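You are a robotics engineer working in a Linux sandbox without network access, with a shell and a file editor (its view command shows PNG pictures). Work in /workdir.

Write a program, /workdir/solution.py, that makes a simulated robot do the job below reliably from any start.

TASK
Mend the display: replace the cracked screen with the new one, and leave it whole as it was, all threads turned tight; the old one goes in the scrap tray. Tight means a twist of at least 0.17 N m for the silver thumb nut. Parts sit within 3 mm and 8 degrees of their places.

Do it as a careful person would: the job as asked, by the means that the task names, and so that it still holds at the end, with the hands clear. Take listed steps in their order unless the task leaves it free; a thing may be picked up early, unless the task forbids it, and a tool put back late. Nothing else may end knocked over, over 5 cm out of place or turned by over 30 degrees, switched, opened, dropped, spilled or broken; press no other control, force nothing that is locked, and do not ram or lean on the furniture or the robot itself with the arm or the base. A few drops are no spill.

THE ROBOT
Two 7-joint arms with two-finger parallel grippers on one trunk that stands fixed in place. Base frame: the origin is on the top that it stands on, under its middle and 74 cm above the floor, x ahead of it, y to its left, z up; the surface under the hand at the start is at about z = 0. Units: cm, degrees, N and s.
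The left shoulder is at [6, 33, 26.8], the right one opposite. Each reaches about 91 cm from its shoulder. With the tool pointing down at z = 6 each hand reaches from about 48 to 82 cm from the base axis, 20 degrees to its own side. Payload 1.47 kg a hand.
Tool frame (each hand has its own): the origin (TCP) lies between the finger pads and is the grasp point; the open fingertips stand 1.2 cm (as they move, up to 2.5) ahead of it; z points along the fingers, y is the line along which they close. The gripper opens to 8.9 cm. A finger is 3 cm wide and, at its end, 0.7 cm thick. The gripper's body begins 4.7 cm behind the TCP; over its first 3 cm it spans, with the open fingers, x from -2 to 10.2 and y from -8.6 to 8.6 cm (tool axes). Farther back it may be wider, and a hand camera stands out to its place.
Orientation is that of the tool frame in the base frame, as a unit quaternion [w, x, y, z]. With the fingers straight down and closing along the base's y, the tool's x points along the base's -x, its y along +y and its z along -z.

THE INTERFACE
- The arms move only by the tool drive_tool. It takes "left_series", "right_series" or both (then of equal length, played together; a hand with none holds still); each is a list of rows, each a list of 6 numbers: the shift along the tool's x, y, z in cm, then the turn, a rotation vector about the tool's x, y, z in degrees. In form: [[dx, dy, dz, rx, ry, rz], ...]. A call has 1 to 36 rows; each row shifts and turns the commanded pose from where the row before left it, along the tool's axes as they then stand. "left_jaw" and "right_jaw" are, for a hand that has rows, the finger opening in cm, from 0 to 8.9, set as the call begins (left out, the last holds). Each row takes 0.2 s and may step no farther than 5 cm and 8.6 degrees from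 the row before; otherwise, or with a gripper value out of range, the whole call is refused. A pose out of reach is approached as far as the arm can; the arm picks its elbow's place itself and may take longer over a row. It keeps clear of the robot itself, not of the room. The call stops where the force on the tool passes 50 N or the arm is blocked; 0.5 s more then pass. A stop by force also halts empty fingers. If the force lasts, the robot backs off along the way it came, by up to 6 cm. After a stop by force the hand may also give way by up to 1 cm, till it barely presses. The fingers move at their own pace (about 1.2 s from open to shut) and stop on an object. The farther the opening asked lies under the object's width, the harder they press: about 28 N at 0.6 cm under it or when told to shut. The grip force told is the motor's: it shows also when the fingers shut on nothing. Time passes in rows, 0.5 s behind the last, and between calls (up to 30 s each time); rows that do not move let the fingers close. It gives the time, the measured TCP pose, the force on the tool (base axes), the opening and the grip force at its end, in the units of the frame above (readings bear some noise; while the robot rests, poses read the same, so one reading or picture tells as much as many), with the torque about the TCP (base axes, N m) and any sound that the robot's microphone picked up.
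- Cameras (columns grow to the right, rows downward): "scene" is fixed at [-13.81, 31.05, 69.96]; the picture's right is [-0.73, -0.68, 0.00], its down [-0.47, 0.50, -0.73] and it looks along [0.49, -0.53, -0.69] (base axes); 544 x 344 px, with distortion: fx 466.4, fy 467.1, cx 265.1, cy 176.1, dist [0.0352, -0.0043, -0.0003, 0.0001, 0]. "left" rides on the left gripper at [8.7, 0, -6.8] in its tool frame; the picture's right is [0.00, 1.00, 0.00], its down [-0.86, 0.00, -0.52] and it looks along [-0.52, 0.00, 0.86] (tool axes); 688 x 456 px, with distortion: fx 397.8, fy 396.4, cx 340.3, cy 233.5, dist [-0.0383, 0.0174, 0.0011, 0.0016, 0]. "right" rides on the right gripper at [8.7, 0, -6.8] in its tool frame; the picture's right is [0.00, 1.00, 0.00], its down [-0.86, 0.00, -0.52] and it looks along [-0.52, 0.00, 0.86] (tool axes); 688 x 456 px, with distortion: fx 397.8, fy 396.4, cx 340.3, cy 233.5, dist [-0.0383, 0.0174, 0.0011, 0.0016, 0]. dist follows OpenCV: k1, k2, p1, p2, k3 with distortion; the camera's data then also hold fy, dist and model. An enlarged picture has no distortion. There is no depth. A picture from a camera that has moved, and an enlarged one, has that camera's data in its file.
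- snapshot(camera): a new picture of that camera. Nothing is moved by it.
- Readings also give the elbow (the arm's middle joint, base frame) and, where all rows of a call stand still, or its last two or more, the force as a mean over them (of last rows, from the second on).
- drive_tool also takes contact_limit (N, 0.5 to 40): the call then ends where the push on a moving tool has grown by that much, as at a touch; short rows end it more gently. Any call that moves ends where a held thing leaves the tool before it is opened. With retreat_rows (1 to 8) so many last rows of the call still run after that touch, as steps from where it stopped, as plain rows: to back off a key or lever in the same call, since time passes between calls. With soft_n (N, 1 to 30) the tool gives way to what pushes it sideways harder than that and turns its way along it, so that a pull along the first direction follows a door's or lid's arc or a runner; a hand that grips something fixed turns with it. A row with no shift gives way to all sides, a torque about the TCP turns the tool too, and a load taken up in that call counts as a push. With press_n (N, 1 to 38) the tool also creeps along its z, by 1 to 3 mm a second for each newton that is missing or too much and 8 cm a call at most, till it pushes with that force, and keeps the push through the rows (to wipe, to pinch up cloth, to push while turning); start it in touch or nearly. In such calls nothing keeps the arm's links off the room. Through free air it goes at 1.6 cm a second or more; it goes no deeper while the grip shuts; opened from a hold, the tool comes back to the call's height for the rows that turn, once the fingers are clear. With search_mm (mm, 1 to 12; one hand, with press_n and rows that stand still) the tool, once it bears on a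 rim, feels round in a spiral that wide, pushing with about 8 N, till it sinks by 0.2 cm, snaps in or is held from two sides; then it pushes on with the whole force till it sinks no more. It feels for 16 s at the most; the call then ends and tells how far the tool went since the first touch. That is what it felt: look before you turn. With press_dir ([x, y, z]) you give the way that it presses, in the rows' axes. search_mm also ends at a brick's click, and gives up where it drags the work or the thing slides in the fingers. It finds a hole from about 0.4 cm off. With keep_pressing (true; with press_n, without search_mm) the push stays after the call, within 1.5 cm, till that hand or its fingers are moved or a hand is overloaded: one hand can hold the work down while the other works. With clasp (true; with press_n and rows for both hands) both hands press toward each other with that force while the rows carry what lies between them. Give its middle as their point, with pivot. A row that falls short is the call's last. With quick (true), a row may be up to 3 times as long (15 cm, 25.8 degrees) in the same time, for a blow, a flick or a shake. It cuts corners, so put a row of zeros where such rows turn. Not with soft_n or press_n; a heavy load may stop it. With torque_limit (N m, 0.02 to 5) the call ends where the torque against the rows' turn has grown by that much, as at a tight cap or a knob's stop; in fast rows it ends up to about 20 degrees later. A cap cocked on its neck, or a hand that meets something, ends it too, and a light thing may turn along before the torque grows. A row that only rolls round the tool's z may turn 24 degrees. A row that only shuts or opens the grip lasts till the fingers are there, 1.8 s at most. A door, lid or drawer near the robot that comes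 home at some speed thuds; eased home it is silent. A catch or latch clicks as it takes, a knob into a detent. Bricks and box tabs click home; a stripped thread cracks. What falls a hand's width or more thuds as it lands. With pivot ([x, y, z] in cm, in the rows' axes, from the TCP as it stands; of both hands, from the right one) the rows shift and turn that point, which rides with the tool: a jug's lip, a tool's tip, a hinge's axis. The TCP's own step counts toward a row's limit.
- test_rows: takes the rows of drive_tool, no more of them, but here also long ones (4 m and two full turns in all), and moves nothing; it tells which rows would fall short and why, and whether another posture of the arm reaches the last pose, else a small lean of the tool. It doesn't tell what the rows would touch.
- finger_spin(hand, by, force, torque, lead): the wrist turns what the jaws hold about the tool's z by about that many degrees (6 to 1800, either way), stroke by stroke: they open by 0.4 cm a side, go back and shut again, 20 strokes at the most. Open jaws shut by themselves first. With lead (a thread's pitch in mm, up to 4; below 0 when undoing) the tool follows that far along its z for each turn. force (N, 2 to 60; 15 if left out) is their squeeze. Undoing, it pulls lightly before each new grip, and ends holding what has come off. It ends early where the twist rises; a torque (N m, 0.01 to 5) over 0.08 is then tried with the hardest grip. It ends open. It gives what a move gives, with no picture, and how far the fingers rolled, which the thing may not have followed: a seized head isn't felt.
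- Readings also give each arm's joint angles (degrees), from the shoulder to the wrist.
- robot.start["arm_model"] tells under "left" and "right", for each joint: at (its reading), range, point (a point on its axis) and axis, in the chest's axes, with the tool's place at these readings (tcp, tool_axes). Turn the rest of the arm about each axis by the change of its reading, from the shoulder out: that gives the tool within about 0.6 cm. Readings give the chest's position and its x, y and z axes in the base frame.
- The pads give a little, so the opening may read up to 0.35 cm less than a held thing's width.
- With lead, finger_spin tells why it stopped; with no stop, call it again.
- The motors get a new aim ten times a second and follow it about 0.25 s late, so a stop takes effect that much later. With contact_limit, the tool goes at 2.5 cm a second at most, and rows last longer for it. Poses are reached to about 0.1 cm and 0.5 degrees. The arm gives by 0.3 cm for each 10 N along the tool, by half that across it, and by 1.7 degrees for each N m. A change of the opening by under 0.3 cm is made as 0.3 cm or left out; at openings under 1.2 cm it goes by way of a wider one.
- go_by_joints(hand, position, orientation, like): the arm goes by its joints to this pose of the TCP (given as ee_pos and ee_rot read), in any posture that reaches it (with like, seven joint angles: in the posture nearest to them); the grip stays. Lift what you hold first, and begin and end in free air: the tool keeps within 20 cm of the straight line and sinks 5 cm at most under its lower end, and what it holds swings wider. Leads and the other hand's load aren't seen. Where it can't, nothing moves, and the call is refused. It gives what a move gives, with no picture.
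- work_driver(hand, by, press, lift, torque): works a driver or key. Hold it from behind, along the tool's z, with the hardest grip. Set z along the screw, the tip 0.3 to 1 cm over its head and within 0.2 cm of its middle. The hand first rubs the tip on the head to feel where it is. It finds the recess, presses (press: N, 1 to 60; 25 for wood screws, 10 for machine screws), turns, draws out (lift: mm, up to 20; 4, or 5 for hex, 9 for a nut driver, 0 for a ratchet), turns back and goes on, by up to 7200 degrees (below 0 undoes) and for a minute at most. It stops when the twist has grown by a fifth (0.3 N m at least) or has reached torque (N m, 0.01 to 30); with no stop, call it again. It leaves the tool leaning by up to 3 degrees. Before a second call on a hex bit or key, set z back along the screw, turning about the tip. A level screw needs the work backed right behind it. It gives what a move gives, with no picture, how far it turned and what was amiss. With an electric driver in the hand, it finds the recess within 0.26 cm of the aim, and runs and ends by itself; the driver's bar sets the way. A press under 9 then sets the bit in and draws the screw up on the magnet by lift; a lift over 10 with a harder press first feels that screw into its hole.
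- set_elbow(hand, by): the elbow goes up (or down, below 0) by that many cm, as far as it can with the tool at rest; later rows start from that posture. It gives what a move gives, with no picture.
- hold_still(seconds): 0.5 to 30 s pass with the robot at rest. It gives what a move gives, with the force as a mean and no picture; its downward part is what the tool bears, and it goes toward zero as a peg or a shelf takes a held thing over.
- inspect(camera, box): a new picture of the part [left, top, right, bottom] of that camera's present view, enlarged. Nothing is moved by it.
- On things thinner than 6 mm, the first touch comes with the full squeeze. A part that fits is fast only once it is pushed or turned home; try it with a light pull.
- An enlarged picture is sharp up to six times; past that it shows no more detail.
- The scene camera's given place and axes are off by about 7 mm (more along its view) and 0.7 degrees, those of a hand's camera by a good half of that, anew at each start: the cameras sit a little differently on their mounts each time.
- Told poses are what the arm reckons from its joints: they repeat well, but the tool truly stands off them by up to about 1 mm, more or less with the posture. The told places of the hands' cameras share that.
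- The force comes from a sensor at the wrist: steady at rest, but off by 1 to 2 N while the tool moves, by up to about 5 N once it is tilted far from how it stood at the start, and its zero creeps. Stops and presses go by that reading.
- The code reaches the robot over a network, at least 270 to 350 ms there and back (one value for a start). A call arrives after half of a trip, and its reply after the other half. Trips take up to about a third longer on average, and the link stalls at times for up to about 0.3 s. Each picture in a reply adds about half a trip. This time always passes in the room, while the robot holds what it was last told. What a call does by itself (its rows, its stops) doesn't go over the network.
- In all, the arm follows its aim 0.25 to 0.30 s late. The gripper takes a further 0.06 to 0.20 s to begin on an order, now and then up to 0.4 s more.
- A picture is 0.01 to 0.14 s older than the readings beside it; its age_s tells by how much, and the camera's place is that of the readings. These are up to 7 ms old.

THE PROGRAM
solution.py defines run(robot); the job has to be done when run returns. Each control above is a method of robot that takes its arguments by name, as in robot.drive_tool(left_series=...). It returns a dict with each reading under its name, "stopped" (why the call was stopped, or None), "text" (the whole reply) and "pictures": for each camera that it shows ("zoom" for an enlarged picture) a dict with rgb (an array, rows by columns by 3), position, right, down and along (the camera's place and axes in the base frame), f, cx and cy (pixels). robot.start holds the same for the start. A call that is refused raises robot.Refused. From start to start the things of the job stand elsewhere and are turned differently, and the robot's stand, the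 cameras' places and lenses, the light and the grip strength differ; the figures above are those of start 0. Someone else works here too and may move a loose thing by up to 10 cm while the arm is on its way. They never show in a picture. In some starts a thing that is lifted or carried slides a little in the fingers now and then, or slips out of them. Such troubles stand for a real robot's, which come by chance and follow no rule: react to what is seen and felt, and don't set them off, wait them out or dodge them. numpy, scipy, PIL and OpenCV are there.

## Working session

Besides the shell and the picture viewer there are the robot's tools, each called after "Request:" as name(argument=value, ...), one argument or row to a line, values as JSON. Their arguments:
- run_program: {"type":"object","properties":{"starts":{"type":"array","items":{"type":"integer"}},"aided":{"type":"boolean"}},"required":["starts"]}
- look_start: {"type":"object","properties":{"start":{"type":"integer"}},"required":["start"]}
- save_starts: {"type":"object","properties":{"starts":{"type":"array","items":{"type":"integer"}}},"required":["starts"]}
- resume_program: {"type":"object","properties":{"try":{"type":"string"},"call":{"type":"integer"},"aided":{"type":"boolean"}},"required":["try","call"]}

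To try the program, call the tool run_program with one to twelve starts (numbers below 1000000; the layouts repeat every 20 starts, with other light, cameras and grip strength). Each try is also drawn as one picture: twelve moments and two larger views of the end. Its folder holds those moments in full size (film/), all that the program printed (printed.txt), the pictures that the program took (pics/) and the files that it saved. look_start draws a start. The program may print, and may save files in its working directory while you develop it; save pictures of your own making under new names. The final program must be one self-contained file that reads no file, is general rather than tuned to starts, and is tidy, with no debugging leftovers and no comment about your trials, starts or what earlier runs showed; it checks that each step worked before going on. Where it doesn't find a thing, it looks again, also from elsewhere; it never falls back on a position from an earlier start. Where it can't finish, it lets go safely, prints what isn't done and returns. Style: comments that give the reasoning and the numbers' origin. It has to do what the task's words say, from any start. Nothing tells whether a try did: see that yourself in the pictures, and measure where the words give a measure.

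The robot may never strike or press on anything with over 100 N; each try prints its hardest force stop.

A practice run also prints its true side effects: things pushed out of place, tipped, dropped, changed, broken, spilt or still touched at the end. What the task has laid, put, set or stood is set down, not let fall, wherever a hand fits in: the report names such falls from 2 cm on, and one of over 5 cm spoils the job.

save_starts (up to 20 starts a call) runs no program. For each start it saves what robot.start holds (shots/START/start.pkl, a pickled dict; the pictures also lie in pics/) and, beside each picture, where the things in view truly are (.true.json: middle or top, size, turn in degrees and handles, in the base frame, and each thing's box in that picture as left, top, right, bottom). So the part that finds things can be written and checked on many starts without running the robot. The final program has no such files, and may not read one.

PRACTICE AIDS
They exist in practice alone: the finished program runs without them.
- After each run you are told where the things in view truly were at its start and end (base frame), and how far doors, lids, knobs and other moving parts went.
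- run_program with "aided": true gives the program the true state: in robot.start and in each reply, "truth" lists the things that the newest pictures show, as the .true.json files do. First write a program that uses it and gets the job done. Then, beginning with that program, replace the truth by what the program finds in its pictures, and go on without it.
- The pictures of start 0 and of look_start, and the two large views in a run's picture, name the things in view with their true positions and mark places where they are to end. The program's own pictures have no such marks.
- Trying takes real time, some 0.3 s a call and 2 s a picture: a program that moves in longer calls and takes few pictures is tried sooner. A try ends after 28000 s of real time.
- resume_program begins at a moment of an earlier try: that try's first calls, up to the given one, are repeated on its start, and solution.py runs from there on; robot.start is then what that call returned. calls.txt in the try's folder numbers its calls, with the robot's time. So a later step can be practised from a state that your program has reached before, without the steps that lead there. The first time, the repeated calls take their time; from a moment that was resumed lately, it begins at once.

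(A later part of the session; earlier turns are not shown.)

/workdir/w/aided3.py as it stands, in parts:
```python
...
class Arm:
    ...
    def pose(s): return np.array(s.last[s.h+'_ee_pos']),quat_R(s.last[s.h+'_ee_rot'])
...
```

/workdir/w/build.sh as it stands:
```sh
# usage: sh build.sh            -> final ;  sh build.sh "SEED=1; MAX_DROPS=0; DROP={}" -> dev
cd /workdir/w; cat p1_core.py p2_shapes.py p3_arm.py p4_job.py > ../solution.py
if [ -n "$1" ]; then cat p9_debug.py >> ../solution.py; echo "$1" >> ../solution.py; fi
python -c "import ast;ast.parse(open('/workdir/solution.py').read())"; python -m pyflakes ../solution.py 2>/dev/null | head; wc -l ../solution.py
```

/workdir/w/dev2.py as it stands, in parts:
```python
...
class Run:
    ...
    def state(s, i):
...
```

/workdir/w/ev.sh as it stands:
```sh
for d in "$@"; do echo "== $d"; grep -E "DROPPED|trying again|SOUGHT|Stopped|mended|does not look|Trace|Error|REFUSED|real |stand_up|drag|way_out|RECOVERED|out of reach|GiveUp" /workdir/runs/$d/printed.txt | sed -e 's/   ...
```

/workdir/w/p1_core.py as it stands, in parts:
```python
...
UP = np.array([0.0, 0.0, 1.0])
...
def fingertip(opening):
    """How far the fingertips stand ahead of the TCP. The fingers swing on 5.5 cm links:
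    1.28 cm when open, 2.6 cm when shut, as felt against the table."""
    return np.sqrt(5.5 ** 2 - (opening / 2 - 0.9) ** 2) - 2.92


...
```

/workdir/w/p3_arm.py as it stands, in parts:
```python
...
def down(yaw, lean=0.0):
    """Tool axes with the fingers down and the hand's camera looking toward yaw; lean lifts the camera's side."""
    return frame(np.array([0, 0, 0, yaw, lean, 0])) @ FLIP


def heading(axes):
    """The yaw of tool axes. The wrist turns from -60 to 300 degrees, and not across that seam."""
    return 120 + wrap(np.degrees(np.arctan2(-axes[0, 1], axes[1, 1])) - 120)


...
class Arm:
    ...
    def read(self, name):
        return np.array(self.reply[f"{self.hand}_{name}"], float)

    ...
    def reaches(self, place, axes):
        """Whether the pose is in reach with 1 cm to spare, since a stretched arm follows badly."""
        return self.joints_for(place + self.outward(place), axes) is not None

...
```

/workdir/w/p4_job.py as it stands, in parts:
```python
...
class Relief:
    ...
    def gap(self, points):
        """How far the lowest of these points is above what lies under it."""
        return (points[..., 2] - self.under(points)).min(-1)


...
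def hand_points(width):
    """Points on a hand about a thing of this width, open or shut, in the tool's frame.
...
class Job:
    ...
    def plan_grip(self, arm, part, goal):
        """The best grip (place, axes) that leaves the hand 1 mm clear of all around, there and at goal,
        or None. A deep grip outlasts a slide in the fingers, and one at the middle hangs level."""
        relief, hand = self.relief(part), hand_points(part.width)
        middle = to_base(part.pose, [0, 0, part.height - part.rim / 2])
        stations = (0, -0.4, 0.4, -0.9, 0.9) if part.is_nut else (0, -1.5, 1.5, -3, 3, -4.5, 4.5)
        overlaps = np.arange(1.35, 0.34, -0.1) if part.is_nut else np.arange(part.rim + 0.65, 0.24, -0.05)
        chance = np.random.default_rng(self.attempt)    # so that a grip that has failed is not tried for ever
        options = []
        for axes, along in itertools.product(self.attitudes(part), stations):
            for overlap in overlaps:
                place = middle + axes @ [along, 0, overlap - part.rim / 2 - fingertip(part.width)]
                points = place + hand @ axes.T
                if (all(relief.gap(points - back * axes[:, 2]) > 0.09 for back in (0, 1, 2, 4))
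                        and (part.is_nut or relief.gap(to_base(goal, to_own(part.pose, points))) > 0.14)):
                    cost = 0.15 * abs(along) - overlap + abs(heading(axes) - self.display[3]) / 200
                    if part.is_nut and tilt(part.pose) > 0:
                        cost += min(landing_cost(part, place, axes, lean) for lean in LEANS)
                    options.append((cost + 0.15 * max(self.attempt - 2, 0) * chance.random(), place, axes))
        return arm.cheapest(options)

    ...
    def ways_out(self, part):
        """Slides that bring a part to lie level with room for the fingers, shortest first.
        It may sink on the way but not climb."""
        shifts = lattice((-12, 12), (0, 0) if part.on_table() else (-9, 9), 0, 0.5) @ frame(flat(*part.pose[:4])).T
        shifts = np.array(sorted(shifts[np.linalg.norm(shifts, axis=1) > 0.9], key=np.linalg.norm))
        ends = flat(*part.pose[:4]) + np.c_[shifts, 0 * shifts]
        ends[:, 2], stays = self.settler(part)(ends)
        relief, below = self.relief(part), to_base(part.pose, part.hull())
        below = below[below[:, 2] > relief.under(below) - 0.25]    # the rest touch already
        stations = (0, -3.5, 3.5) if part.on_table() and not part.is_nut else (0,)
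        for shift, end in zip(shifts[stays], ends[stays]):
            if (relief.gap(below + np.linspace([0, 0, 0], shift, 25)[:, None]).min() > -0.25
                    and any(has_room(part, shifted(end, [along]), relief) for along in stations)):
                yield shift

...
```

```bash
cd /workdir/w; cat > t22.py <<'E'
exec(open('/workdir/w/dev2.py').read())
r=Run('052_start17'); print([(i,s['part']) for i,s in enumerate(r.states)])
for i in (4,5,6,7):
    j,part,n=r.state(i); print(part.pose, j.jig, j.rack, [n.pose[:3] for n in j.nuts])
    ws=list(j.ways_out(part)); print(np.array(ws))
    relief, hand = j.relief(part), hand_points(0)
    for shift in ws[:3]:
        way = shift / np.linalg.norm(shift); tips = part.pose[:3] - (part.length / 2 + 1.4) * way
        place = tips + fingertip(0) * UP
        print(place,[(relief.gap(place+hand@a.T), j.left.reaches(place,a), heading(a)) for a in (down(part.pose[3] - 90), down(part.pose[3] + 90))])
E
python t22.py
```

```text
[(0, 'window'), (1, 'window'), (2, 'window'), (3, 'window'), (4, 'window'), (5, 'window'), (6, 'window'), (7, 'window'), (8, 'window'), (9, 'window'), (10, 'window'), (11, 'window'), (12, 'window'), (13, 'window')]
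[30.1  -9.9  -0.   89.65  0.    0.  ] [ 22.89 -14.08   0.    89.55   0.     0.  ] [26.9   5.47  0.   -0.57  0.    0.  ] [array([ 25.68, -25.07,   0.  ]), array([ 30.2 , -25.14,   0.  ])]
[]
[30.11 -9.9  -0.   89.73  0.    0.  ] [ 22.89 -14.08   0.    89.55   0.     0.  ] [26.9   5.47  0.   -0.57  0.    0.  ] [array([ 25.68, -25.07,   0.  ]), array([ 30.2 , -25.14,   0.  ])]
[]
[30.21 -9.91 -0.   89.96  0.    0.  ] [ 22.89 -14.08   0.    89.55   0.     0.  ] [26.9   5.47  0.   -0.57  0.    0.  ] [array([ 25.68, -25.07,   0.  ]), array([ 30.2 , -25.14,   0.  ])]
[]
[30.18 -9.91 -0.   89.85  0.    0.  ] [ 22.89 -14.08   0.    89.55   0.     0.  ] [26.9   5.47  0.   -0.57  0.    0.  ] [array([ 25.68, -25.07,   0.  ]), array([ 30.2 , -25.14,   0.  ])]
[]
```

```bash
cd /workdir/w; python - <<'E'
def sub(f, a, b):
    s = open(f).read(); assert s.count(a) == 1, (f, a, s.count(a)); open(f, 'w').write(s.replace(a, b))
sub('p4_job.py', '(0, -1.5, 1.5, -3, 3, -4.5, 4.5)', '(0, -1.5, 1.5, -3, 3, -4.5, 4.5, -5.5, 5.5)')
sub('p4_job.py', 'stations = (0, -3.5, 3.5) if', 'stations = (0, -3, 3, -5, 5) if')
E
python t22.py | head -12; python resume2.py "$(cat rec.txt)" 052_start17:4
```

```text
[(0, 'window'), (1, 'window'), (2, 'window'), (3, 'window'), (4, 'window'), (5, 'window'), (6, 'window'), (7, 'window'), (8, 'window'), (9, 'window'), (10, 'window'), (11, 'window'), (12, 'window'), (13, 'window')]
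[30.1  -9.9  -0.   89.65  0.    0.  ] [ 22.89 -14.08   0.    89.55   0.     0.  ] [26.9   5.47  0.   -0.57  0.    0.  ] [array([ 25.68, -25.07,   0.  ]), array([ 30.2 , -25.14,   0.  ])]
[[0.01 1.   0.  ]
 [0.01 1.5  0.  ]
 [0.01 2.   0.  ]]
[ 30.05 -17.8    2.51] [(np.float64(0.0), True, np.float64(-0.34620561969633457)), (np.float64(0.0), True, np.float64(179.65379438030368))]
[ 30.05 -17.8    2.51] [(np.float64(0.0), True, np.float64(-0.34620561969633457)), (np.float64(0.0), True, np.float64(179.65379438030368))]
[ 30.05 -17.8    2.51] [(np.float64(0.0), True, np.float64(-0.34620561969633457)), (np.float64(0.0), True, np.float64(179.65379438030368))]
[30.11 -9.9  -0.   89.73  0.    0.  ] [ 22.89 -14.08   0.    89.55   0.     0.  ] [26.9   5.47  0.   -0.57  0.    0.  ] [array([ 25.68, -25.07,   0.  ]), array([ 30.2 , -25.14,   0.  ])]
[[0.   1.   0.  ]
 [0.01 1.5  0.  ]
 [0.01 2.   0.  ]]
1653 ../solution.py
resume 052_start17 400 window 868.8
```

Request:
resume_program(
  try="052_start17",
  call=400,
  aided=true,
)

```text
start 17: the program ran to its end; ended at 1058 s after 95 calls; force stops 0; side effects: none; picture: runs/053_start17/film.png
truly, at the start (base frame, cm): new screen middle [20.5, 5.5, 1.6], turned -87.0 degrees; clear cover window middle [23.0, -14.0, 3.2], turned -90.0 degrees; black front bezel middle [23.0, -14.0, 3.8], turned -90.0 degrees; silver thumb nut middle [23.0, -8.4, 4.9], turned -90.0 degrees; silver thumb nut middle [23.0, -19.6, 4.9], turned -90.0 degrees; cracked screen middle [23.0, -14.0, 2.6], turned -90.0 degrees; scrap tray top [26.5, -34.0, 0.4], turned -90.0 degrees; scrap tray middle [26.5, -34.0, 1.1], turned -90.0 degrees; display leaflet middle [49.4, -23.3, 13.3], turned -95.0 degrees; panel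 back case middle [23.0, -14.0, 2.9], turned -90.0 degrees; black stop cap middle [36.5, 22.5, 0.9], turned -90.0 degrees; yellow die spring middle [30.5, 22.5, 1.9], turned -90.0 degrees
truly, at the end (base frame, cm): new screen middle [23.1, -14.1, 2.6], turned -90.0 degrees; clear cover window middle [27.8, 5.6, 1.4], turned -90.0 degrees; black front bezel middle [35.5, 5.4, 1.6], turned -91.0 degrees; silver thumb nut middle [30.3, -25.0, 0.8], turned 112.0 degrees; silver thumb nut middle [25.8, -25.0, 0.8], turned 22.0 degrees; cracked screen middle [26.5, -34.0, 0.8], turned 1.0 degrees; scrap tray top [26.5, -34.0, 0.4], turned -90.0 degrees; pilot punch middle [23.9, 20.6, 1.8], turned -90.0 degrees; yellow die spring middle [30.5, 22.5, 1.9], turned -90.0 degrees; square punch middle [23.9, 24.6, 1.8], turned -90.0 degrees; black stop cap middle [36.5, 22.5, 0.9], turned -90.0 degrees; yellow die spring middle [30.5, 29.0, 1.9], turned -90.0 degrees; window punch middle [23.9, 29.2, 1.8], turned -90.0 degrees; black stop cap middle [36.5, 29.0, 0.9], turned -90.0 degrees; panel back case middle [23.1, -14.0, 2.9], turned -90.0 degrees; red top plate middle [34.0, 46.5, 0.6], turned -89.0 degrees
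                                                                                                                                                                                                                                                                                                                                                                                                                                                                                                                                                                                                                                                                                                                                                                                                                                                                                                                                                                                                                                                                                                                                                                                                                                                                                                                                                                                                                                                                                                                                                                                                                                                                                                                                                                                                                                                                                                                                                                                                                                                                                                                                                                                                                                                                                                                                                                                                                                                                                                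                                                                                                  .
```

```bash
cd /workdir/runs; sh ../w/ev.sh 053*; grep -E "grip|lower" 053*/printed.txt; cd ../w; sh build.sh "SEED=1; MAX_DROPS=0; DROP={}"
```

```text
== 053_start17
window: resumed
 t937 c437 SOUGHT window EST [30.18 -9.91 0.2 ] yaw 90 tilt 0 TRUE [30.2, -9.8, 0.2] yaw -90.0 tilt 0
 way_out [-0. 1. 0.]
 t960 c446 drag window 
window: there was no room for the fingers
 t1025 c475 SOUGHT window EST [30.08 -9.28 0.2 ] yaw 89 tilt 0 TRUE [30.2, -9.2, 0.2] yaw -90.0 tilt 0
RECOVERED
  t1044 c488 grip window [5.49 0.   2.29] h89 l0 F[0.8 0.5 0.5] w5.64
  t1054 c492 lower window 0.00
1653 ../solution.py
```

Request:
run_program(
  starts=[50,51,52,53,54,55,56,57,58,59,65,68],
)

```text
start 50: the program ran to its end; ended at 754 s after 380 calls; force stops 0; side effects: none; picture: runs/054_start50/film.png
truly, at the start (base frame, cm): new screen middle [20.5, 0.5, 1.6], turned -87.0 degrees; clear cover window middle [23.0, -19.0, 3.2], turned -90.0 degrees; black front bezel middle [23.0, -19.0, 3.8], turned -90.0 degrees; silver thumb nut middle [23.0, -13.4, 4.9], turned -90.0 degrees; silver thumb nut middle [23.0, -24.6, 4.9], turned -90.0 degrees; cracked screen middle [23.0, -19.0, 2.6], turned -90.0 degrees; scrap tray top [26.5, -39.0, 0.4], turned -90.0 degrees; display leaflet middle [55.6, -18.2, 13.3], turned -90.0 degrees; black stop cap middle [36.5, 17.5, 0.9], turned -90.0 degrees; pilot punch middle [23.9, 15.6, 1.8], turned -90.0 degrees; scrap tray middle [26.5, -39.0, 1.1], turned -90.0 degrees; panel back case middle [23.0, -19.0, 2.9], turned -90.0 degrees
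truly, at the end (base frame, cm): new screen middle [22.9, -19.0, 2.6], turned -91.0 degrees; clear cover window middle [22.9, -19.0, 3.2], turned -90.0 degrees; black front bezel middle [22.9, -18.9, 3.8], turned -91.0 degrees; silver thumb nut middle [23.0, -13.4, 4.9], turned -9.0 degrees; silver thumb nut middle [23.0, -24.6, 4.9], turned -12.0 degrees; cracked screen middle [26.7, -38.6, 0.8], turned 1.0 degrees; scrap tray top [26.5, -39.0, 0.4], turned -90.0 degrees; display leaflet middle [55.6, -18.2, 13.3], turned -90.0 degrees; panel back case middle [23.0, -19.0, 2.9], turned -90.0 degrees; scrap tray middle [26.5, -39.0, 1.1], turned -90.0 degrees; yellow die spring middle [30.5, 17.5, 1.9], turned -90.0 degrees; black stop cap middle [36.5, 17.5, 0.9], turned -90.0 degrees; pilot punch middle [23.9, 15.6, 1.8], turned -90.0 degrees
                                                                                                                                                                                                                                                                                                                                                                                                                                                                                                                                                                                                                                                                                                                                                                                                                                                                                                                                                                                                                                                                                                                                                                                                                                                                                                                                                                                                                                                                                                                                                                                                    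                                                                                                                                                                                                                                                                                                                                                                                                                                                                                                                                                                                                                                                                                                                                                                                                                                                                                                                                                                                              .

start 51: the program ran to its end; ended at 696 s after 331 calls; force stops 0; side effects: none; picture: runs/054_start51/film.png
truly, at the start (base frame, cm): new screen middle [25.5, 5.5, 1.6], turned -87.0 degrees; clear cover window middle [28.0, -14.0, 3.2], turned -90.0 degrees; black front bezel middle [28.0, -14.0, 3.8], turned -90.0 degrees; silver thumb nut middle [28.0, -8.4, 4.9], turned -90.0 degrees; silver thumb nut middle [28.0, -19.6, 4.9], turned -90.0 degrees; cracked screen middle [28.0, -14.0, 2.6], turned -90.0 degrees; scrap tray top [31.5, -34.0, 0.4], turned -90.0 degrees; scrap tray middle [31.5, -34.0, 1.1], turned -90.0 degrees; display leaflet middle [57.4, -6.3, 13.3], turned -96.0 degrees; panel back case middle [28.0, -14.0, 2.9], turned -90.0 degrees; yellow die spring middle [35.5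, 22.5, 1.9], turned -90.0 degrees; black stop cap middle [41.5, 22.5, 0.9], turned -90.0 degrees
truly, at the end (base frame, cm): new screen middle [29.8, -13.9, 4.8], turned -83.0 degrees; clear cover window middle [40.3, 5.5, 1.4], turned -90.0 degrees; black front bezel middle [32.7, 5.4, 1.6], turned -90.0 degrees; silver thumb nut middle [36.1, -8.6, 0.8], turned 23.0 degrees; silver thumb nut middle [36.1, -19.7, 0.8], turned 23.0 degrees; cracked screen middle [30.2, -33.1, 0.8], turned 0.0 degrees; scrap tray top [31.5, -34.0, 0.4], turned -90.0 degrees; panel back case middle [28.1, -13.9, 2.9], turned -90.0 degrees; scrap tray middle [31.5, -34.0, 1.1], turned -90.0 degrees; display leaflet middle [57.4, -6.3, 13.3], turned -96.0 degrees; black stop cap middle [41.5, 22.5, 0.9], turned -90.0 degrees
                                                                                                                                                                                                                                                                                                                                                                                                                                                                                                                                                                                                                                                                                                                                                                                                                                                                                                                                                                                                                                                                                                                                                                                                                                                                                                                                                                                                                                                                                                                                                                                                                                       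                                                                                                                                                                                                                                                                                                                                                                                                                                                                                                                                                                                                                                                                                                                                                                                                                                                                                                                                                           .

start 52: the program ran to its end; ended at 733 s after 346 calls; force stops 0; side effects: none; picture: runs/054_start52/film.png
truly, at the start (base frame, cm): new screen middle [20.5, 5.5, 1.6], turned -87.0 degrees; clear cover window middle [23.0, -14.0, 3.2], turned -90.0 degrees; black front bezel middle [23.0, -14.0, 3.8], turned -90.0 degrees; silver thumb nut middle [23.0, -8.4, 4.9], turned -90.0 degrees; silver thumb nut middle [23.0, -19.6, 4.9], turned -90.0 degrees; cracked screen middle [23.0, -14.0, 2.6], turned -90.0 degrees; scrap tray top [26.5, -34.0, 0.4], turned -90.0 degrees; display leaflet middle [55.0, -20.7, 13.3], turned -90.0 degrees; scrap tray middle [26.5, -34.0, 1.1], turned -90.0 degrees; panel back case middle [23.0, -14.0, 2.9], turned -90.0 degrees; black stop cap middle [36.5, 22.5, 0.9], turned -90.0 degrees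; yellow die spring middle [30.5, 22.5, 1.9], turned -90.0 degrees
truly, at the end (base frame, cm): new screen middle [23.0, -13.9, 2.6], turned -90.0 degrees; clear cover window middle [23.0, -13.9, 3.2], turned -90.0 degrees; black front bezel middle [23.0, -14.0, 3.8], turned -90.0 degrees; silver thumb nut middle [23.1, -8.4, 4.9], turned -7.0 degrees; silver thumb nut middle [23.0, -19.6, 4.9], turned -9.0 degrees; cracked screen middle [26.8, -34.1, 0.8], turned 0.0 degrees; scrap tray top [26.5, -34.0, 0.4], turned -90.0 degrees; display leaflet middle [55.0, -20.7, 13.3], turned -90.0 degrees; panel back case middle [23.0, -14.0, 2.9], turned -91.0 degrees; scrap tray middle [26.5, -34.0, 1.1], turned -90.0 degrees
                                                                                                                                                                                                                                                                                                                                                                                                                                                                                                                                                                                                                                                                                                                                                                                                                                                                                                                                                                                                                                                                                                                                                                                                                                                                                                                                                                                                                                                                                                                                                                                                                                                                                                                                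                                                                                                                                                                                                                                                                                                                                                                                                                                                                                                                                                                                                                                                                                                                                                                                                                                                                  .

start 53: the program ran to its end; ended at 670 s after 334 calls; force stops 0; side effects: none; picture: runs/054_start53/film.png
truly, at the start (base frame, cm): new screen middle [20.5, 5.5, 1.6], turned -87.0 degrees; clear cover window middle [23.0, -14.0, 3.2], turned -90.0 degrees; black front bezel middle [23.0, -14.0, 3.8], turned -90.0 degrees; silver thumb nut middle [23.0, -8.4, 4.9], turned -90.0 degrees; silver thumb nut middle [23.0, -19.6, 4.9], turned -90.0 degrees; cracked screen middle [23.0, -14.0, 2.6], turned -90.0 degrees; scrap tray top [26.5, -34.0, 0.4], turned -90.0 degrees; display leaflet middle [50.8, -4.5, 13.3], turned -97.0 degrees; scrap tray middle [26.5, -34.0, 1.1], turned -90.0 degrees; black stop cap middle [36.5, 22.5, 0.9], turned -90.0 degrees; yellow die spring middle [30.5, 22.5, 1.9], turned -90.0 degrees; panel back case middle [23.0, -14.0, 2.9], turned -90.0 degrees; pilot punch middle [23.9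, 20.6, 1.8], turned -90.0 degrees; yellow die spring middle [30.5, 29.0, 1.9], turned -90.0 degrees; square punch middle [23.9, 24.6, 1.8], turned -90.0 degrees
truly, at the end (base frame, cm): new screen middle [22.9, -14.1, 2.6], turned -90.0 degrees; clear cover window middle [22.9, -14.0, 3.2], turned -90.0 degrees; black front bezel middle [22.9, -14.1, 3.8], turned -90.0 degrees; silver thumb nut middle [23.0, -8.4, 4.9], turned -9.0 degrees; silver thumb nut middle [22.9, -19.6, 4.9], turned -9.0 degrees; cracked screen middle [26.6, -33.9, 0.8], turned 0.0 degrees; scrap tray top [26.5, -34.0, 0.4], turned -90.0 degrees; display leaflet middle [50.8, -4.5, 13.3], turned -97.0 degrees; panel back case middle [23.0, -14.0, 2.9], turned -90.0 degrees; scrap tray middle [26.5, -34.0, 1.1], turned -90.0 degrees
                                                                                                                                                                                                                                                                                                                                                                                                                                                                                                                                                                                                                                                                                                                                                                                                                                                                                                                                                                                                                                                                                                                                                                                                                                                                                                                                                                                                                                                                                                                                                                                                                                  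                                                                                                                                                                                                                                                                                                                                                                                                                                                                                                                                                                                                                                                                                                                                                                                                                                                                                                                                                                .

start 54: the program ran to its end; ended at 1718 s after 946 calls; force stops 0; side effects: none; picture: runs/054_start54/film.png
truly, at the start (base frame, cm): new screen middle [20.5, 5.5, 1.6], turned -87.0 degrees; clear cover window middle [23.0, -14.0, 3.2], turned -90.0 degrees; black front bezel middle [23.0, -14.0, 3.8], turned -90.0 degrees; silver thumb nut middle [23.0, -8.4, 4.9], turned -90.0 degrees; silver thumb nut middle [23.0, -19.6, 4.9], turned -90.0 degrees; cracked screen middle [23.0, -14.0, 2.6], turned -90.0 degrees; scrap tray top [26.5, -34.0, 0.4], turned -90.0 degrees; display leaflet middle [52.0, -9.6, 13.3], turned -82.0 degrees; scrap tray middle [26.5, -34.0, 1.1], turned -90.0 degrees; panel back case middle [23.0, -14.0, 2.9], turned -90.0 degrees; black stop cap middle [36.5, 22.5, 0.9], turned -90.0 degrees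; yellow die spring middle [30.5, 22.5, 1.9], turned -90.0 degrees
truly, at the end (base frame, cm): new screen middle [23.0, -13.9, 2.6], turned -91.0 degrees; clear cover window middle [23.0, -14.0, 3.2], turned -91.0 degrees; black front bezel middle [23.0, -14.0, 3.8], turned -91.0 degrees; silver thumb nut middle [23.1, -8.4, 4.9], turned -9.0 degrees; silver thumb nut middle [23.0, -19.6, 4.9], turned -9.0 degrees; cracked screen middle [27.0, -33.9, 0.8], turned 0.0 degrees; scrap tray top [26.5, -34.0, 0.4], turned -90.0 degrees; display leaflet middle [52.0, -9.6, 13.3], turned -82.0 degrees; panel back case middle [23.0, -14.0, 2.9], turned -91.0 degrees; scrap tray middle [26.5, -34.0, 1.1], turned -90.0 degrees
                                                                                                                                                                                                                                                                                                                                                                                                                                                                                                                                                                                                                                                                                                                                                                                                                                                                                                                                                                                                                                                                                                                                                                                                                                                                                                                                                                                                                                                                                                                                                                                                                                                                                                                                 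                                                                                                                                                                                                                                                                                                                                                                                                                                                                                                                                                                                                                                                                                                                                                                                                                                                                 .

start 55: the program ran to its end; ended at 1639 s after 860 calls; force stops 0; side effects: none; picture: runs/054_start55/film.png
truly, at the start (base frame, cm): new screen middle [25.5, 0.5, 1.6], turned -87.0 degrees; clear cover window middle [28.0, -19.0, 3.2], turned -90.0 degrees; black front bezel middle [28.0, -19.0, 3.8], turned -90.0 degrees; silver thumb nut middle [28.0, -13.4, 4.9], turned -90.0 degrees; silver thumb nut middle [28.0, -24.6, 4.9], turned -90.0 degrees; cracked screen middle [28.0, -19.0, 2.6], turned -90.0 degrees; scrap tray top [31.5, -39.0, 0.4], turned -90.0 degrees; display leaflet middle [54.3, -7.0, 13.3], turned -92.0 degrees; scrap tray middle [31.5, -39.0, 1.1], turned -90.0 degrees; panel back case middle [28.0, -19.0, 2.9], turned -90.0 degrees; pilot punch middle [28.9, 15.6, 1.8], turned -90.0 degrees; yellow die spring middle [35.5, 17.5, 1.9], turned -90.0 degrees; black stop cap middle [41.5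, 17.5, 0.9], turned -90.0 degrees; yellow die spring middle [35.5, 24.0, 1.9], turned -90.0 degrees; black stop cap middle [41.5, 24.0, 0.9], turned -90.0 degrees
truly, at the end (base frame, cm): new screen middle [28.0, -19.0, 2.6], turned -90.0 degrees; clear cover window middle [28.0, -19.0, 3.2], turned -90.0 degrees; black front bezel middle [27.9, -19.0, 3.8], turned -90.0 degrees; silver thumb nut middle [28.1, -13.4, 4.9], turned -4.0 degrees; silver thumb nut middle [28.0, -24.6, 4.9], turned -9.0 degrees; cracked screen middle [31.4, -39.2, 0.8], turned -1.0 degrees; scrap tray top [31.5, -39.0, 0.4], turned -90.0 degrees; display leaflet middle [54.3, -7.0, 13.3], turned -92.0 degrees; panel back case middle [28.0, -19.0, 2.9], turned -90.0 degrees; scrap tray middle [31.5, -39.0, 1.1], turned -90.0 degrees; pilot punch middle [28.9, 15.6, 1.8], turned -90.0 degrees; yellow die spring middle [35.5, 17.5, 1.9], turned -90.0 degrees
                                                                                                                                                                                                                                                                                                                                                                                                                                                                                                                                                                                                                                                                                                                                                                                                                                                                                                                                                                                                                                                                                                                                                                                                                                                                                                                                                                                                                                                                                                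                                                                                                                                                                                                                                                                                                                                                                                                                                                                                                                                                                                                                                                                                                                                                                                                                                                                                                                                                                                                                                                                                                  .

start 56: the program ran to its end; ended at 712 s after 341 calls; force stops 0; side effects: none; picture: runs/054_start56/film.png
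truly, at the start (base frame, cm): new screen middle [20.5, 5.5, 1.6], turned -87.0 degrees; clear cover window middle [23.0, -14.0, 3.2], turned -90.0 degrees; black front bezel middle [23.0, -14.0, 3.8], turned -90.0 degrees; silver thumb nut middle [23.0, -8.4, 4.9], turned -90.0 degrees; silver thumb nut middle [23.0, -19.6, 4.9], turned -90.0 degrees; cracked screen middle [23.0, -14.0, 2.6], turned -90.0 degrees; scrap tray top [26.5, -34.0, 0.4], turned -90.0 degrees; scrap tray middle [26.5, -34.0, 1.1], turned -90.0 degrees; display leaflet middle [52.3, -17.4, 13.3], turned -82.0 degrees; panel back case middle [23.0, -14.0, 2.9], turned -90.0 degrees; black stop cap middle [36.5, 22.5, 0.9], turned -90.0 degrees; yellow die spring middle [30.5, 22.5, 1.9], turned -90.0 degrees
truly, at the end (base frame, cm): new screen middle [23.0, -13.9, 2.6], turned -90.0 degrees; clear cover window middle [23.1, -14.0, 3.2], turned -91.0 degrees; black front bezel middle [23.0, -14.0, 3.8], turned -91.0 degrees; silver thumb nut middle [23.1, -8.4, 4.9], turned -12.0 degrees; silver thumb nut middle [23.0, -19.6, 4.9], turned -4.0 degrees; cracked screen middle [27.0, -34.0, 0.8], turned 0.0 degrees; scrap tray top [26.5, -34.0, 0.4], turned -90.0 degrees; display leaflet middle [52.3, -17.4, 13.3], turned -82.0 degrees; panel back case middle [23.0, -14.0, 2.9], turned -90.0 degrees; scrap tray middle [26.5, -34.0, 1.1], turned -90.0 degrees
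                                                                                                                                                                                                                                                                                                                                                                                                                                                                                                                                                                                                                                                                                                                                                                                                                                                                                                                                                                                                                                                                                                                                                                                                                                                                                                                                                                                                                                                                                                                                                                                                                                                                                                                                                                                                                                                                                                                                                                                                                                                                                                                                                                                                                                                                                                                                                                                                                                                                                                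                                                                                                  .

start 57: the program ran to its end; ended at 780 s after 384 calls; force stops 0; side effects: none; picture: runs/054_start57/film.png
truly, at the start (base frame, cm): new screen middle [20.5, 5.5, 1.6], turned -87.0 degrees; clear cover window middle [23.0, -14.0, 3.2], turned -90.0 degrees; black front bezel middle [23.0, -14.0, 3.8], turned -90.0 degrees; silver thumb nut middle [23.0, -8.4, 4.9], turned -90.0 degrees; silver thumb nut middle [23.0, -19.6, 4.9], turned -90.0 degrees; cracked screen middle [23.0, -14.0, 2.6], turned -90.0 degrees; scrap tray top [26.5, -34.0, 0.4], turned -90.0 degrees; scrap tray middle [26.5, -34.0, 1.1], turned -90.0 degrees; display leaflet middle [49.4, -23.3, 13.3], turned -95.0 degrees; panel back case middle [23.0, -14.0, 2.9], turned -90.0 degrees; black stop cap middle [36.5, 22.5, 0.9], turned -90.0 degrees; yellow die spring middle [30.5, 22.5, 1.9], turned -90.0 degrees
truly, at the end (base frame, cm): new screen middle [23.0, -14.0, 2.6], turned -91.0 degrees; clear cover window middle [23.1, -14.0, 3.2], turned -90.0 degrees; black front bezel middle [23.1, -14.0, 3.8], turned -90.0 degrees; silver thumb nut middle [23.1, -8.4, 4.9], turned 6.0 degrees; silver thumb nut middle [23.0, -19.6, 4.9], turned -9.0 degrees; cracked screen middle [26.7, -34.1, 0.8], turned 1.0 degrees; scrap tray top [26.5, -34.0, 0.4], turned -90.0 degrees; display leaflet middle [49.4, -23.3, 13.3], turned -95.0 degrees; panel back case middle [23.0, -14.0, 2.9], turned -91.0 degrees; scrap tray middle [26.5, -34.0, 1.1], turned -90.0 degrees
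                                                                                                                                                                                                                                                                                                                                                                                                                                                                                                                                                                                                                                                                                                                                                                                                                                                                                                                                                                                                                                                                                                                                                                                                                                                                                                                                                                                                                                                                                                                                                                                                                                                                                                                                                                                                                                                                                                                                                                                                                                                                                                                                                                                                                                                                                                                                                                                                                                                                                                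                                                                                                  .

start 58: the program ran to its end; ended at 695 s after 334 calls; force stops 0; side effects: none; picture: runs/054_start58/film.png
truly, at the start (base frame, cm): new screen middle [20.5, 5.5, 1.6], turned -87.0 degrees; clear cover window middle [23.0, -14.0, 3.2], turned -90.0 degrees; black front bezel middle [23.0, -14.0, 3.8], turned -90.0 degrees; silver thumb nut middle [23.0, -8.4, 4.9], turned -90.0 degrees; silver thumb nut middle [23.0, -19.6, 4.9], turned -90.0 degrees; cracked screen middle [23.0, -14.0, 2.6], turned -90.0 degrees; scrap tray top [26.5, -34.0, 0.4], turned -90.0 degrees; scrap tray middle [26.5, -34.0, 1.1], turned -90.0 degrees; display leaflet middle [50.1, -3.9, 13.3], turned -89.0 degrees; panel back case middle [23.0, -14.0, 2.9], turned -90.0 degrees
truly, at the end (base frame, cm): new screen middle [22.9, -14.0, 2.6], turned -91.0 degrees; clear cover window middle [22.9, -14.0, 3.2], turned -91.0 degrees; black front bezel middle [22.9, -14.0, 3.8], turned -90.0 degrees; silver thumb nut middle [23.0, -8.4, 4.9], turned -9.0 degrees; silver thumb nut middle [23.0, -19.6, 4.9], turned -9.0 degrees; cracked screen middle [26.7, -33.9, 0.8], turned 0.0 degrees; scrap tray top [26.5, -34.0, 0.4], turned -90.0 degrees; display leaflet middle [50.1, -3.9, 13.3], turned -89.0 degrees; panel back case middle [23.0, -14.0, 2.9], turned -90.0 degrees; scrap tray middle [26.5, -34.0, 1.1], turned -90.0 degrees
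                                                                                                                                                                                                                                                                                                                                                                                                                                                                                                                                                                                                                                                                                                                                                                                                                                                                                                                                                                                                                                                                                                                                                                                                                                                                                                                                                                                                                                                                                                                                                                                                                                                                                                                                                                                                                                                                                                                                                                                                                                                                                                                                                                                                                                                                                                                                                                                                                                                                                                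                                                                                                  .

start 59: the program ran to its end; ended at 727 s after 346 calls; force stops 0; side effects: none; picture: runs/054_start59/film.png
truly, at the start (base frame, cm): new screen middle [20.5, 5.5, 1.6], turned -87.0 degrees; clear cover window middle [23.0, -14.0, 3.2], turned -90.0 degrees; black front bezel middle [23.0, -14.0, 3.8], turned -90.0 degrees; silver thumb nut middle [23.0, -8.4, 4.9], turned -90.0 degrees; silver thumb nut middle [23.0, -19.6, 4.9], turned -90.0 degrees; cracked screen middle [23.0, -14.0, 2.6], turned -90.0 degrees; scrap tray top [26.5, -34.0, 0.4], turned -90.0 degrees; scrap tray middle [26.5, -34.0, 1.1], turned -90.0 degrees; display leaflet middle [53.8, -24.3, 13.3], turned -97.0 degrees; panel back case middle [23.0, -14.0, 2.9], turned -90.0 degrees; black stop cap middle [36.5, 22.5, 0.9], turned -90.0 degrees
truly, at the end (base frame, cm): new screen middle [23.0, -14.0, 2.6], turned -91.0 degrees; clear cover window middle [22.9, -13.9, 3.2], turned -91.0 degrees; black front bezel middle [22.9, -13.9, 3.8], turned -91.0 degrees; silver thumb nut middle [23.1, -8.4, 4.9], turned -12.0 degrees; silver thumb nut middle [23.0, -19.6, 4.9], turned -7.0 degrees; cracked screen middle [26.8, -33.8, 0.8], turned 0.0 degrees; scrap tray top [26.5, -34.0, 0.4], turned -90.0 degrees; display leaflet middle [53.8, -24.3, 13.3], turned -97.0 degrees; panel back case middle [23.0, -14.0, 2.9], turned -90.0 degrees; scrap tray middle [26.5, -34.0, 1.1], turned -90.0 degrees
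                                                                                                                                                                                                                                                                                                                                                                                                                                                                                                                                                                                                                                                                                                                                                                                                                                                                                                                                                                                                                                                                                                                                                                                                                                                                                                                                                                                                                                                                                                                                                                                                                                                                                                                                                                                                                                                                                                                                                                                                                                                                                                                                                                                                                                                                                                                                                                                                                                                                                                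                                                                                                  .

start 65: the program ran to its end; ended at 763 s after 375 calls; force stops 0; side effects: none; picture: runs/054_start65/film.png
truly, at the start (base frame, cm): new screen middle [25.5, -4.5, 1.6], turned -87.0 degrees; clear cover window middle [28.0, -24.0, 3.2], turned -90.0 degrees; black front bezel middle [28.0, -24.0, 3.8], turned -90.0 degrees; silver thumb nut middle [28.0, -18.4, 4.9], turned -90.0 degrees; silver thumb nut middle [28.0, -29.6, 4.9], turned -90.0 degrees; cracked screen middle [28.0, -24.0, 2.6], turned -90.0 degrees; scrap tray top [31.5, -44.0, 0.4], turned -90.0 degrees; scrap tray middle [31.5, -44.0, 1.1], turned -90.0 degrees; display leaflet middle [58.6, -11.9, 13.3], turned -81.0 degrees; yellow die spring middle [35.5, 12.5, 1.9], turned -90.0 degrees; pilot punch middle [28.9, 10.6, 1.8], turned -90.0 degrees; black stop cap middle [41.5, 12.5, 0.9], turned -90.0 degrees; square punch middle [28.9, 14.6, 1.8], turned -90.0 degrees; panel back case middle [28.0, -24.0, 2.9], turned -90.0 degrees; yellow die spring middle [35.5, 19.0, 1.9], turned -90.0 degrees; black stop cap middle [41.5, 19.0, 0.9], turned -90.0 degrees
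truly, at the end (base frame, cm): new screen middle [28.0, -24.0, 2.6], turned -90.0 degrees; clear cover window middle [28.0, -23.9, 3.2], turned -90.0 degrees; black front bezel middle [28.0, -24.0, 3.8], turned -90.0 degrees; silver thumb nut middle [28.1, -18.4, 4.9], turned -7.0 degrees; silver thumb nut middle [27.9, -29.6, 4.9], turned -4.0 degrees; cracked screen middle [31.8, -44.3, 0.8], turned 0.0 degrees; scrap tray top [31.5, -44.0, 0.4], turned -90.0 degrees; display leaflet middle [58.6, -11.9, 13.3], turned -81.0 degrees; panel back case middle [28.0, -24.0, 2.9], turned -91.0 degrees; pilot punch middle [28.9, 10.6, 1.8], turned -90.0 degrees; yellow die spring middle [35.5, 12.5, 1.9], turned -90.0 degrees; black stop cap middle [41.5, 12.5, 0.9], turned -90.0 degrees; square punch middle [28.9, 14.6, 1.8], turned -90.0 degrees; steel dowel middle [23.9, 12.6, 2.0], turned -90.0 degrees; scrap tray middle [31.5, -44.0, 1.1], turned -90.0 degrees
                                                                                                                                                                                                                                                                                                                                                                                                                                                                                                                                                                                                                                                                                                                                                                                                                                                                                                                                                                                                                                                                                                                                                                                                                                                                                                                                                                                                                                                                            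                                                                                                                                                                                                                                                                                                                                                                                                                                                                                                                                                                                                                                                                                                                                                                                                                                                                                                                                                                                                                                                                                                                      .

start 68: the program ran to its end; ended at 776 s after 394 calls; force stops 0; side effects: none; picture: runs/054_start68/film.png
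truly, at the start (base frame, cm): new screen middle [20.5, -4.5, 1.6], turned -87.0 degrees; clear cover window middle [23.0, -24.0, 3.2], turned -90.0 degrees; black front bezel middle [23.0, -24.0, 3.8], turned -90.0 degrees; silver thumb nut middle [23.0, -18.4, 4.9], turned -90.0 degrees; silver thumb nut middle [23.0, -29.6, 4.9], turned -90.0 degrees; cracked screen middle [23.0, -24.0, 2.6], turned -90.0 degrees; scrap tray top [26.5, -44.0, 0.4], turned -90.0 degrees; display leaflet middle [48.5, -12.4, 13.3], turned -93.0 degrees; black stop cap middle [36.5, 12.5, 0.9], turned -90.0 degrees; scrap tray middle [26.5, -44.0, 1.1], turned -90.0 degrees; yellow die spring middle [30.5, 12.5, 1.9], turned -90.0 degrees; pilot punch middle [23.9, 10.6, 1.8], turned -90.0 degrees; square punch middle [23.9, 14.6, 1.8], turned -90.0 degrees; black stop cap middle [36.5, 19.0, 0.9], turned -90.0 degrees; yellow die spring middle [30.5, 19.0, 1.9], turned -90.0 degrees; panel back case middle [23.0, -24.0, 2.9], turned -90.0 degrees
truly, at the end (base frame, cm): new screen middle [23.0, -24.0, 2.6], turned -90.0 degrees; clear cover window middle [23.0, -24.0, 3.2], turned -91.0 degrees; black front bezel middle [23.0, -24.0, 3.8], turned -90.0 degrees; silver thumb nut middle [23.1, -18.4, 4.9], turned -9.0 degrees; silver thumb nut middle [23.0, -29.6, 4.9], turned -99.0 degrees; cracked screen middle [26.8, -44.2, 0.8], turned 0.0 degrees; scrap tray top [26.5, -44.0, 0.4], turned -90.0 degrees; display leaflet middle [48.5, -12.4, 13.3], turned -93.0 degrees; panel back case middle [23.0, -24.0, 2.9], turned -91.0 degrees; yellow die spring middle [30.5, 12.5, 1.9], turned -90.0 degrees; black stop cap middle [36.5, 12.5, 0.9], turned -90.0 degrees; pilot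 punch middle [23.9, 10.6, 1.8], turned -90.0 degrees; square punch middle [23.9, 14.6, 1.8], turned -90.0 degrees
                                                                                                                                                                                                                                                                                                                                                                                                                                                                                                                                                                                                                                                                                                                                                                                                                                                                                                                                                                                                                                                                                                                                                                                                                                                                                                                                                                                                                                                                                                                                                                                                                                                                                                                                                                                                                                                                                                                                                                                                                                                                                                                                                                                                                                                                                                                                                                             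                                                                                                                                                                                                                     .
```

```bash
cd /workdir/runs; sh ../w/ev.sh 054*; grep -h find_leaflet 054*/printed.txt; grep -c LOW 054*/printed.txt
```

```text
== 054_start50
The display is mended.
real 548 robot 753
== 054_start51
cracked screen: it slipped out of the fingers
 t402 c188 SOUGHT cracked screen EST [ 28.27 -13.91 2.6 ] yaw 90 tilt 0
cracked screen: it slipped out of the fingers
 t506 c241 SOUGHT cracked screen EST [ 28.08 -31.29 2.06] yaw 90 tilt 11
new screen: it slipped out of the fingers
 t695 c331 SOUGHT new screen EST [ 28.18 -14.01 5.97] yaw 90 tilt 0
Stopped: the new screen was not found. Not done: fit the new screen, the window and the bezel; put on the nuts and tighten them.
real 667 robot 695
== 054_start52
The display is mended.
real 538 robot 732
== 054_start53
The display is mended.
real 499 robot 670
== 054_start54
window: the fingers met something
 t442 c218 SOUGHT window EST [35.13 5.63 1.4 ] yaw 90 tilt 0
window: the fingers met something
 t519 c262 SOUGHT window EST [35.12 5.61 1.4 ] yaw 90 tilt 0
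window: the fingers met something
 t597 c306 SOUGHT window EST [35.12 5.62 1.4 ] yaw 90 tilt 0
window: the fingers met something
 t673 c350 SOUGHT window EST [35.11 5.6 1.4 ] yaw 90 tilt 0
window: the fingers met something
 t747 c392 SOUGHT window EST [35.13 5.63 1.4 ] yaw 90 tilt 0
window: the fingers met something
 t824 c436 SOUGHT window EST [35.12 5.64 1.4 ] yaw 90 tilt 0
window: the fingers met something
 t895 c478 SOUGHT window EST [35.11 5.62 1.4 ] yaw 90 tilt 0
window: the fingers met something
 t966 c520 SOUGHT window EST [35.12 5.62 1.4 ] yaw 90 tilt 0
window: the fingers met something
 t1036 c564 SOUGHT window EST [35.13 5.62 1.4 ] yaw 90 tilt 0
window: the fingers met something
 t1106 c608 SOUGHT window EST [35.12 5.61 1.4 ] yaw 90 tilt 0
window: the fingers met something
 t1185 c652 SOUGHT window EST [35.12 5.62 1.4 ] yaw 90 tilt 0
window: the fingers met something
 t1261 c694 SOUGHT window EST [35.12 5.6 1.4 ] yaw 90 tilt 0
window: the fingers met something
 t1332 c737 SOUGHT window EST [35.12 5.64 1.4 ] yaw 90 tilt 0
window: the fingers met something
 t1402 c781 SOUGHT window EST [35.14 5.61 1.4 ] yaw 90 tilt 0
The display is mended.
real 1276 robot 1717
== 054_start55
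window: it slipped out of the fingers
 t347 c158 SOUGHT window EST [34.7 -2.7 2.2] yaw 90 tilt 0
window: it slipped out of the fingers
 t421 c199 SOUGHT window EST [36.52 -2.88 2.05] yaw 90 tilt 14
window: the fingers did not close on it
 t496 c238 SOUGHT window EST [35.92 -2.91 2.15] yaw 91 tilt 15
window: the fingers did not close on it
 t569 c276 SOUGHT window EST [35.51 -2.99 2.21] yaw 91 tilt 16
window: the fingers did not close on it
 t642 c315 SOUGHT window EST [35.75 -3.43 2.07] yaw 99 tilt 14
window: the fingers did not close on it
 t713 c354 SOUGHT window EST [35.42 -3.55 2.09] yaw 96 tilt 14
window: the fingers did not close on it
 t789 c394 SOUGHT window EST [35. -3.63 2.12] yaw 91 tilt 15
window: the fingers did not close on it
 t866 c432 SOUGHT window EST [35.12 -3.62 2.08] yaw 88 tilt 14
new screen: the fingers met something
 t1068 c561 SOUGHT new screen EST [25.34 0.51 1.6 ] yaw 91 tilt 0
new screen: the fingers met something
 t1161 c614 SOUGHT new screen EST [25.35 0.53 1.6 ] yaw 91 tilt 0
new screen: the fingers met something
 t1256 c668 SOUGHT new screen EST [25.36 0.52 1.6 ] yaw 91 tilt 0
The display is mended.
real 1247 robot 1638
== 054_start56
The display is mended.
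real 534 robot 712
== 054_start57
second nut: it is not where it was
 t617 c301 SOUGHT second nut EST [ 36.89 -10.8 0.75] yaw 90 tilt 0
The display is mended.
real 586 robot 779
== 054_start58
The display is mended.
real 511 robot 695
== 054_start59
The display is mended.
real 538 robot 726
== 054_start65
The display is mended.
real 553 robot 762
== 054_start68
The display is mended.
real 516 robot 776
  t38 c25 find_leaflet  [22.4 22.4 22.4 22.5 22.5 22.5 22.6]
  t38 c25 find_leaflet  [17.96 17.96 18.06 18.16 18.16 18.16 18.26]
  t39 c25 find_leaflet  [21.86 21.86 21.86 21.86 21.76 22.46 22.46]
  t38 c25 find_leaflet  [17.88 15.48 16.28 17.08 17.98 18.88 19.18]
  t39 c25 find_leaflet  [21.19 20.19 19.39 18.49 17.49 16.59 16.19]
  t38 c25 find_leaflet  [17.16 15.66 15.86 16.06 16.36 16.56 16.56]
  t40 c25 find_leaflet  [20.5 19.5 18.7 17.8 16.8 18.7 20.6]
  t38 c25 find_leaflet  [15.81 16.41 17.01 17.51 18.81 22.21 22.21]
  t37 c23 find_leaflet  [20.13 17.13 17.03 16.93 16.83 16.63 16.63]
  t39 c25 find_leaflet  [20.13 21.03 21.83 22.73 22.73 22.73 22.73]
  t38 c25 find_leaflet  [17.91 17.91 17.91 17.91 17.91 17.91 17.91]
  t38 c25 find_leaflet  [16.86 14.36 14.56 14.96 15.36 15.66 15.86]
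054_start50/printed.txt:1
054_start51/printed.txt:12
054_start52/printed.txt:1
054_start53/printed.txt:1
054_start54/printed.txt:15
054_start55/printed.txt:8
054_start56/printed.txt:1
054_start57/printed.txt:4
054_start58/printed.txt:1
054_start59/printed.txt:1
054_start65/printed.txt:1
054_start68/printed.txt:0
```

```bash
cd /workdir/runs; grep -v '^ *\.*$' 054_start51/printed.txt | sed -e 's/  */ /g' | cut -c1-200 | tail -62
```

```text
 t160 c69 lay first nut 
 #9 recognise NUT [28.18 -8.41 4.2 90.05 0. 0. ] q1.00
 weight 0.03 z7.12 F[-0.02 0.17 -0.03]
 weight -0.33 z8.20 F[-0.34 -0.05 0.33]
 weight 0.40 z8.70 F[-0.02 0.16 -0.4 ]
 t244 c99 grip second nut [-0.02 -0. 3.03] h240 l-0 F[ 0. 0.1 -0.4] w2.23
 t246 c100 unscrew second nut 
 t259 c104 lower second nut 0.09
 #10 recognise NUT [36.29 -8.64 0. 90.16 0. 0. ] q1.00
 t262 c107 lay second nut 
 #11 find_studs STUDS [ 28.13 -13.98 0. 89.63 0. 0. ] q0.98
 t271 c114 grip bezel [-0.03 -0. 2.08] h90 l0 F[-0.4 0.1 0.9] w6.00
 t282 c118 lower bezel -0.01
 #12 recognise BEZEL [32.83 5.39 1.2 90.1 0. 0. ] q0.85
 t286 c121 lay bezel 
 #13 find_studs STUDS [ 28.15 -13.94 0. 89.8 0. 0. ] q0.81
 t297 c129 grip window [0.03 0. 1.61] h90 l0 F[-0.7 -0.1 0.5] w5.59
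 t309 c133 lower window 0.02
 #14 recognise WINDOW [40.48 5.48 1.2 90.23 0. 0. ] q0.95
 t312 c136 lay window 
 #15 scrap SCREEN [ 28.27 -13.97 2.2 90.02 0. 0. ] q0.95
 #15 scrap SCREEN [ 28.27 -13.97 2.2 270.02 0. 0. ] q0.66 LOW
 #16 find_studs STUDS [ 28.2 -13.97 0. 90.15 0. 0. ] q0.85
 t325 c146 grip cracked screen [-0.02 -0. 2.43] h90 l-0 F[-2. 0. 0.5] w5.20
 !! t327 c147 stopped in row 6 (left hand): the held thing left the tool; the commanded pose is now the measured one
cracked screen: it slipped out of the fingers; trying again
 #20 seek SCREEN [ 28.27 -13.92 2.2 90.02 0. 0. ] q0.94 22s
 #20 seek SCREEN [ 28.31 -13.92 2.19 89.94 -0.29 -1.3 ] q0.96 5s
 #20 seek SCREEN [ 28.3 -13.93 2.22 89.98 -0.15 -0.59] q0.94 10s
 #24 seek SCREEN [ 28.27 -13.91 2.21 90.01 -0.22 -0.1 ] q0.94 12s
 t402 c188 SOUGHT cracked screen EST [ 28.27 -13.91 2.6 ] yaw 90 tilt 0
 #25 find_studs STUDS [ 28.17 -13.92 0. 90.07 0. 0. ] q0.88
 t419 c196 grip cracked screen [-0.01 -0. 2.52] h90 l0 F[-0.1 0.2 0.5] w5.20
 !! t425 c198 stopped in row 13 (left hand): the held thing left the tool; the commanded pose is now the measured one
cracked screen: it slipped out of the fingers; trying again
 #29 seek SCREEN [ 28.02 -21.74 2.2 269.98 0. 0. ] q0.45 LOW 22s
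 #29 seek SCREEN [ 28.2 -14.51 1.9 89.96 -0.11 0.08] q0.47 LOW 6s
 #29 seek SCREEN [ 28.35 -31.19 1.68 93.2 -10.52 -1.32] q0.78 18s
 #33 seek SCREEN [ 28.08 -31.21 1.67 90.3 -10.92 0.28] q0.98 4s
 t506 c241 SOUGHT cracked screen EST [ 28.08 -31.29 2.06] yaw 90 tilt 11
 t524 c249 grip cracked screen [ 2.99 -0. 2.51] h90 l-11 F[-0.3 -0.4 0.3] w5.20
 t538 c254 lower cracked screen 0.03
 #34 recognise SCREEN [ 30.31 -33.1 0.4 180.21 0. 0. ] q0.95
 t541 c257 lay cracked screen 
 #35 find_studs STUDS [ 28.19 -13.95 0. 90.06 0. 0. ] q0.90
 #36 recognise SCREEN [25.61 5.51 1.2 93.08 0. 0. ] q0.94
 #37 recognise SCREEN [25.59 5.48 1.2 93.02 0. 0. ] q0.91
 t559 c270 grip new screen [-0.04 0. 2.5 ] h93 l0 F[-0.3 0.1 0.4] w5.20
 !! t567 c273 stopped in row 7 (left hand): the held thing left the tool; the commanded pose is now the measured one
new screen: it slipped out of the fingers; trying again
 #41 seek SCREEN [ 27.46 -14.27 2.2 269.89 0. 0. ] q0.41 LOW 30s
 #41 seek SCREEN [ 29.43 -13.94 4.01 89.93 -0.35 13.48] q0.40 LOW 5s
 #41 seek SCREEN [ 27.64 -15.56 4.47 91.57 2.27 -57.95] q0.41 LOW 10s
 #45 seek SCREEN [ 26.92 -25.02 2.2 89.39 0. 0. ] q0.37 LOW 27s
 #45 seek SCREEN [ 28.36 -12.85 2.24 95. 8.82 0.4 ] q0.45 LOW 7s
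 #45 seek SCREEN [ 27.46 -15.86 4.27 -89.78 0.04 59.28] q0.42 LOW 11s
 #49 seek SCREEN [ 26.02 -24.79 2.2 83.72 0. 0. ] q0.33 LOW 23s
 #49 seek SCREEN [ 29.39 -13.99 3.61 88.12 -3.17 9.93] q0.37 LOW 9s
 #49 seek SCREEN [ 27.57 -15.05 4.26 -88.55 -2.05 56.88] q0.36 LOW 14s
 t695 c331 SOUGHT new screen EST [ 28.18 -14.01 5.97] yaw 90 tilt 0
Stopped: the new screen was not found. Not done: fit the new screen, the window and the bezel; put on the nuts and tighten them.
real 667 robot 695
```

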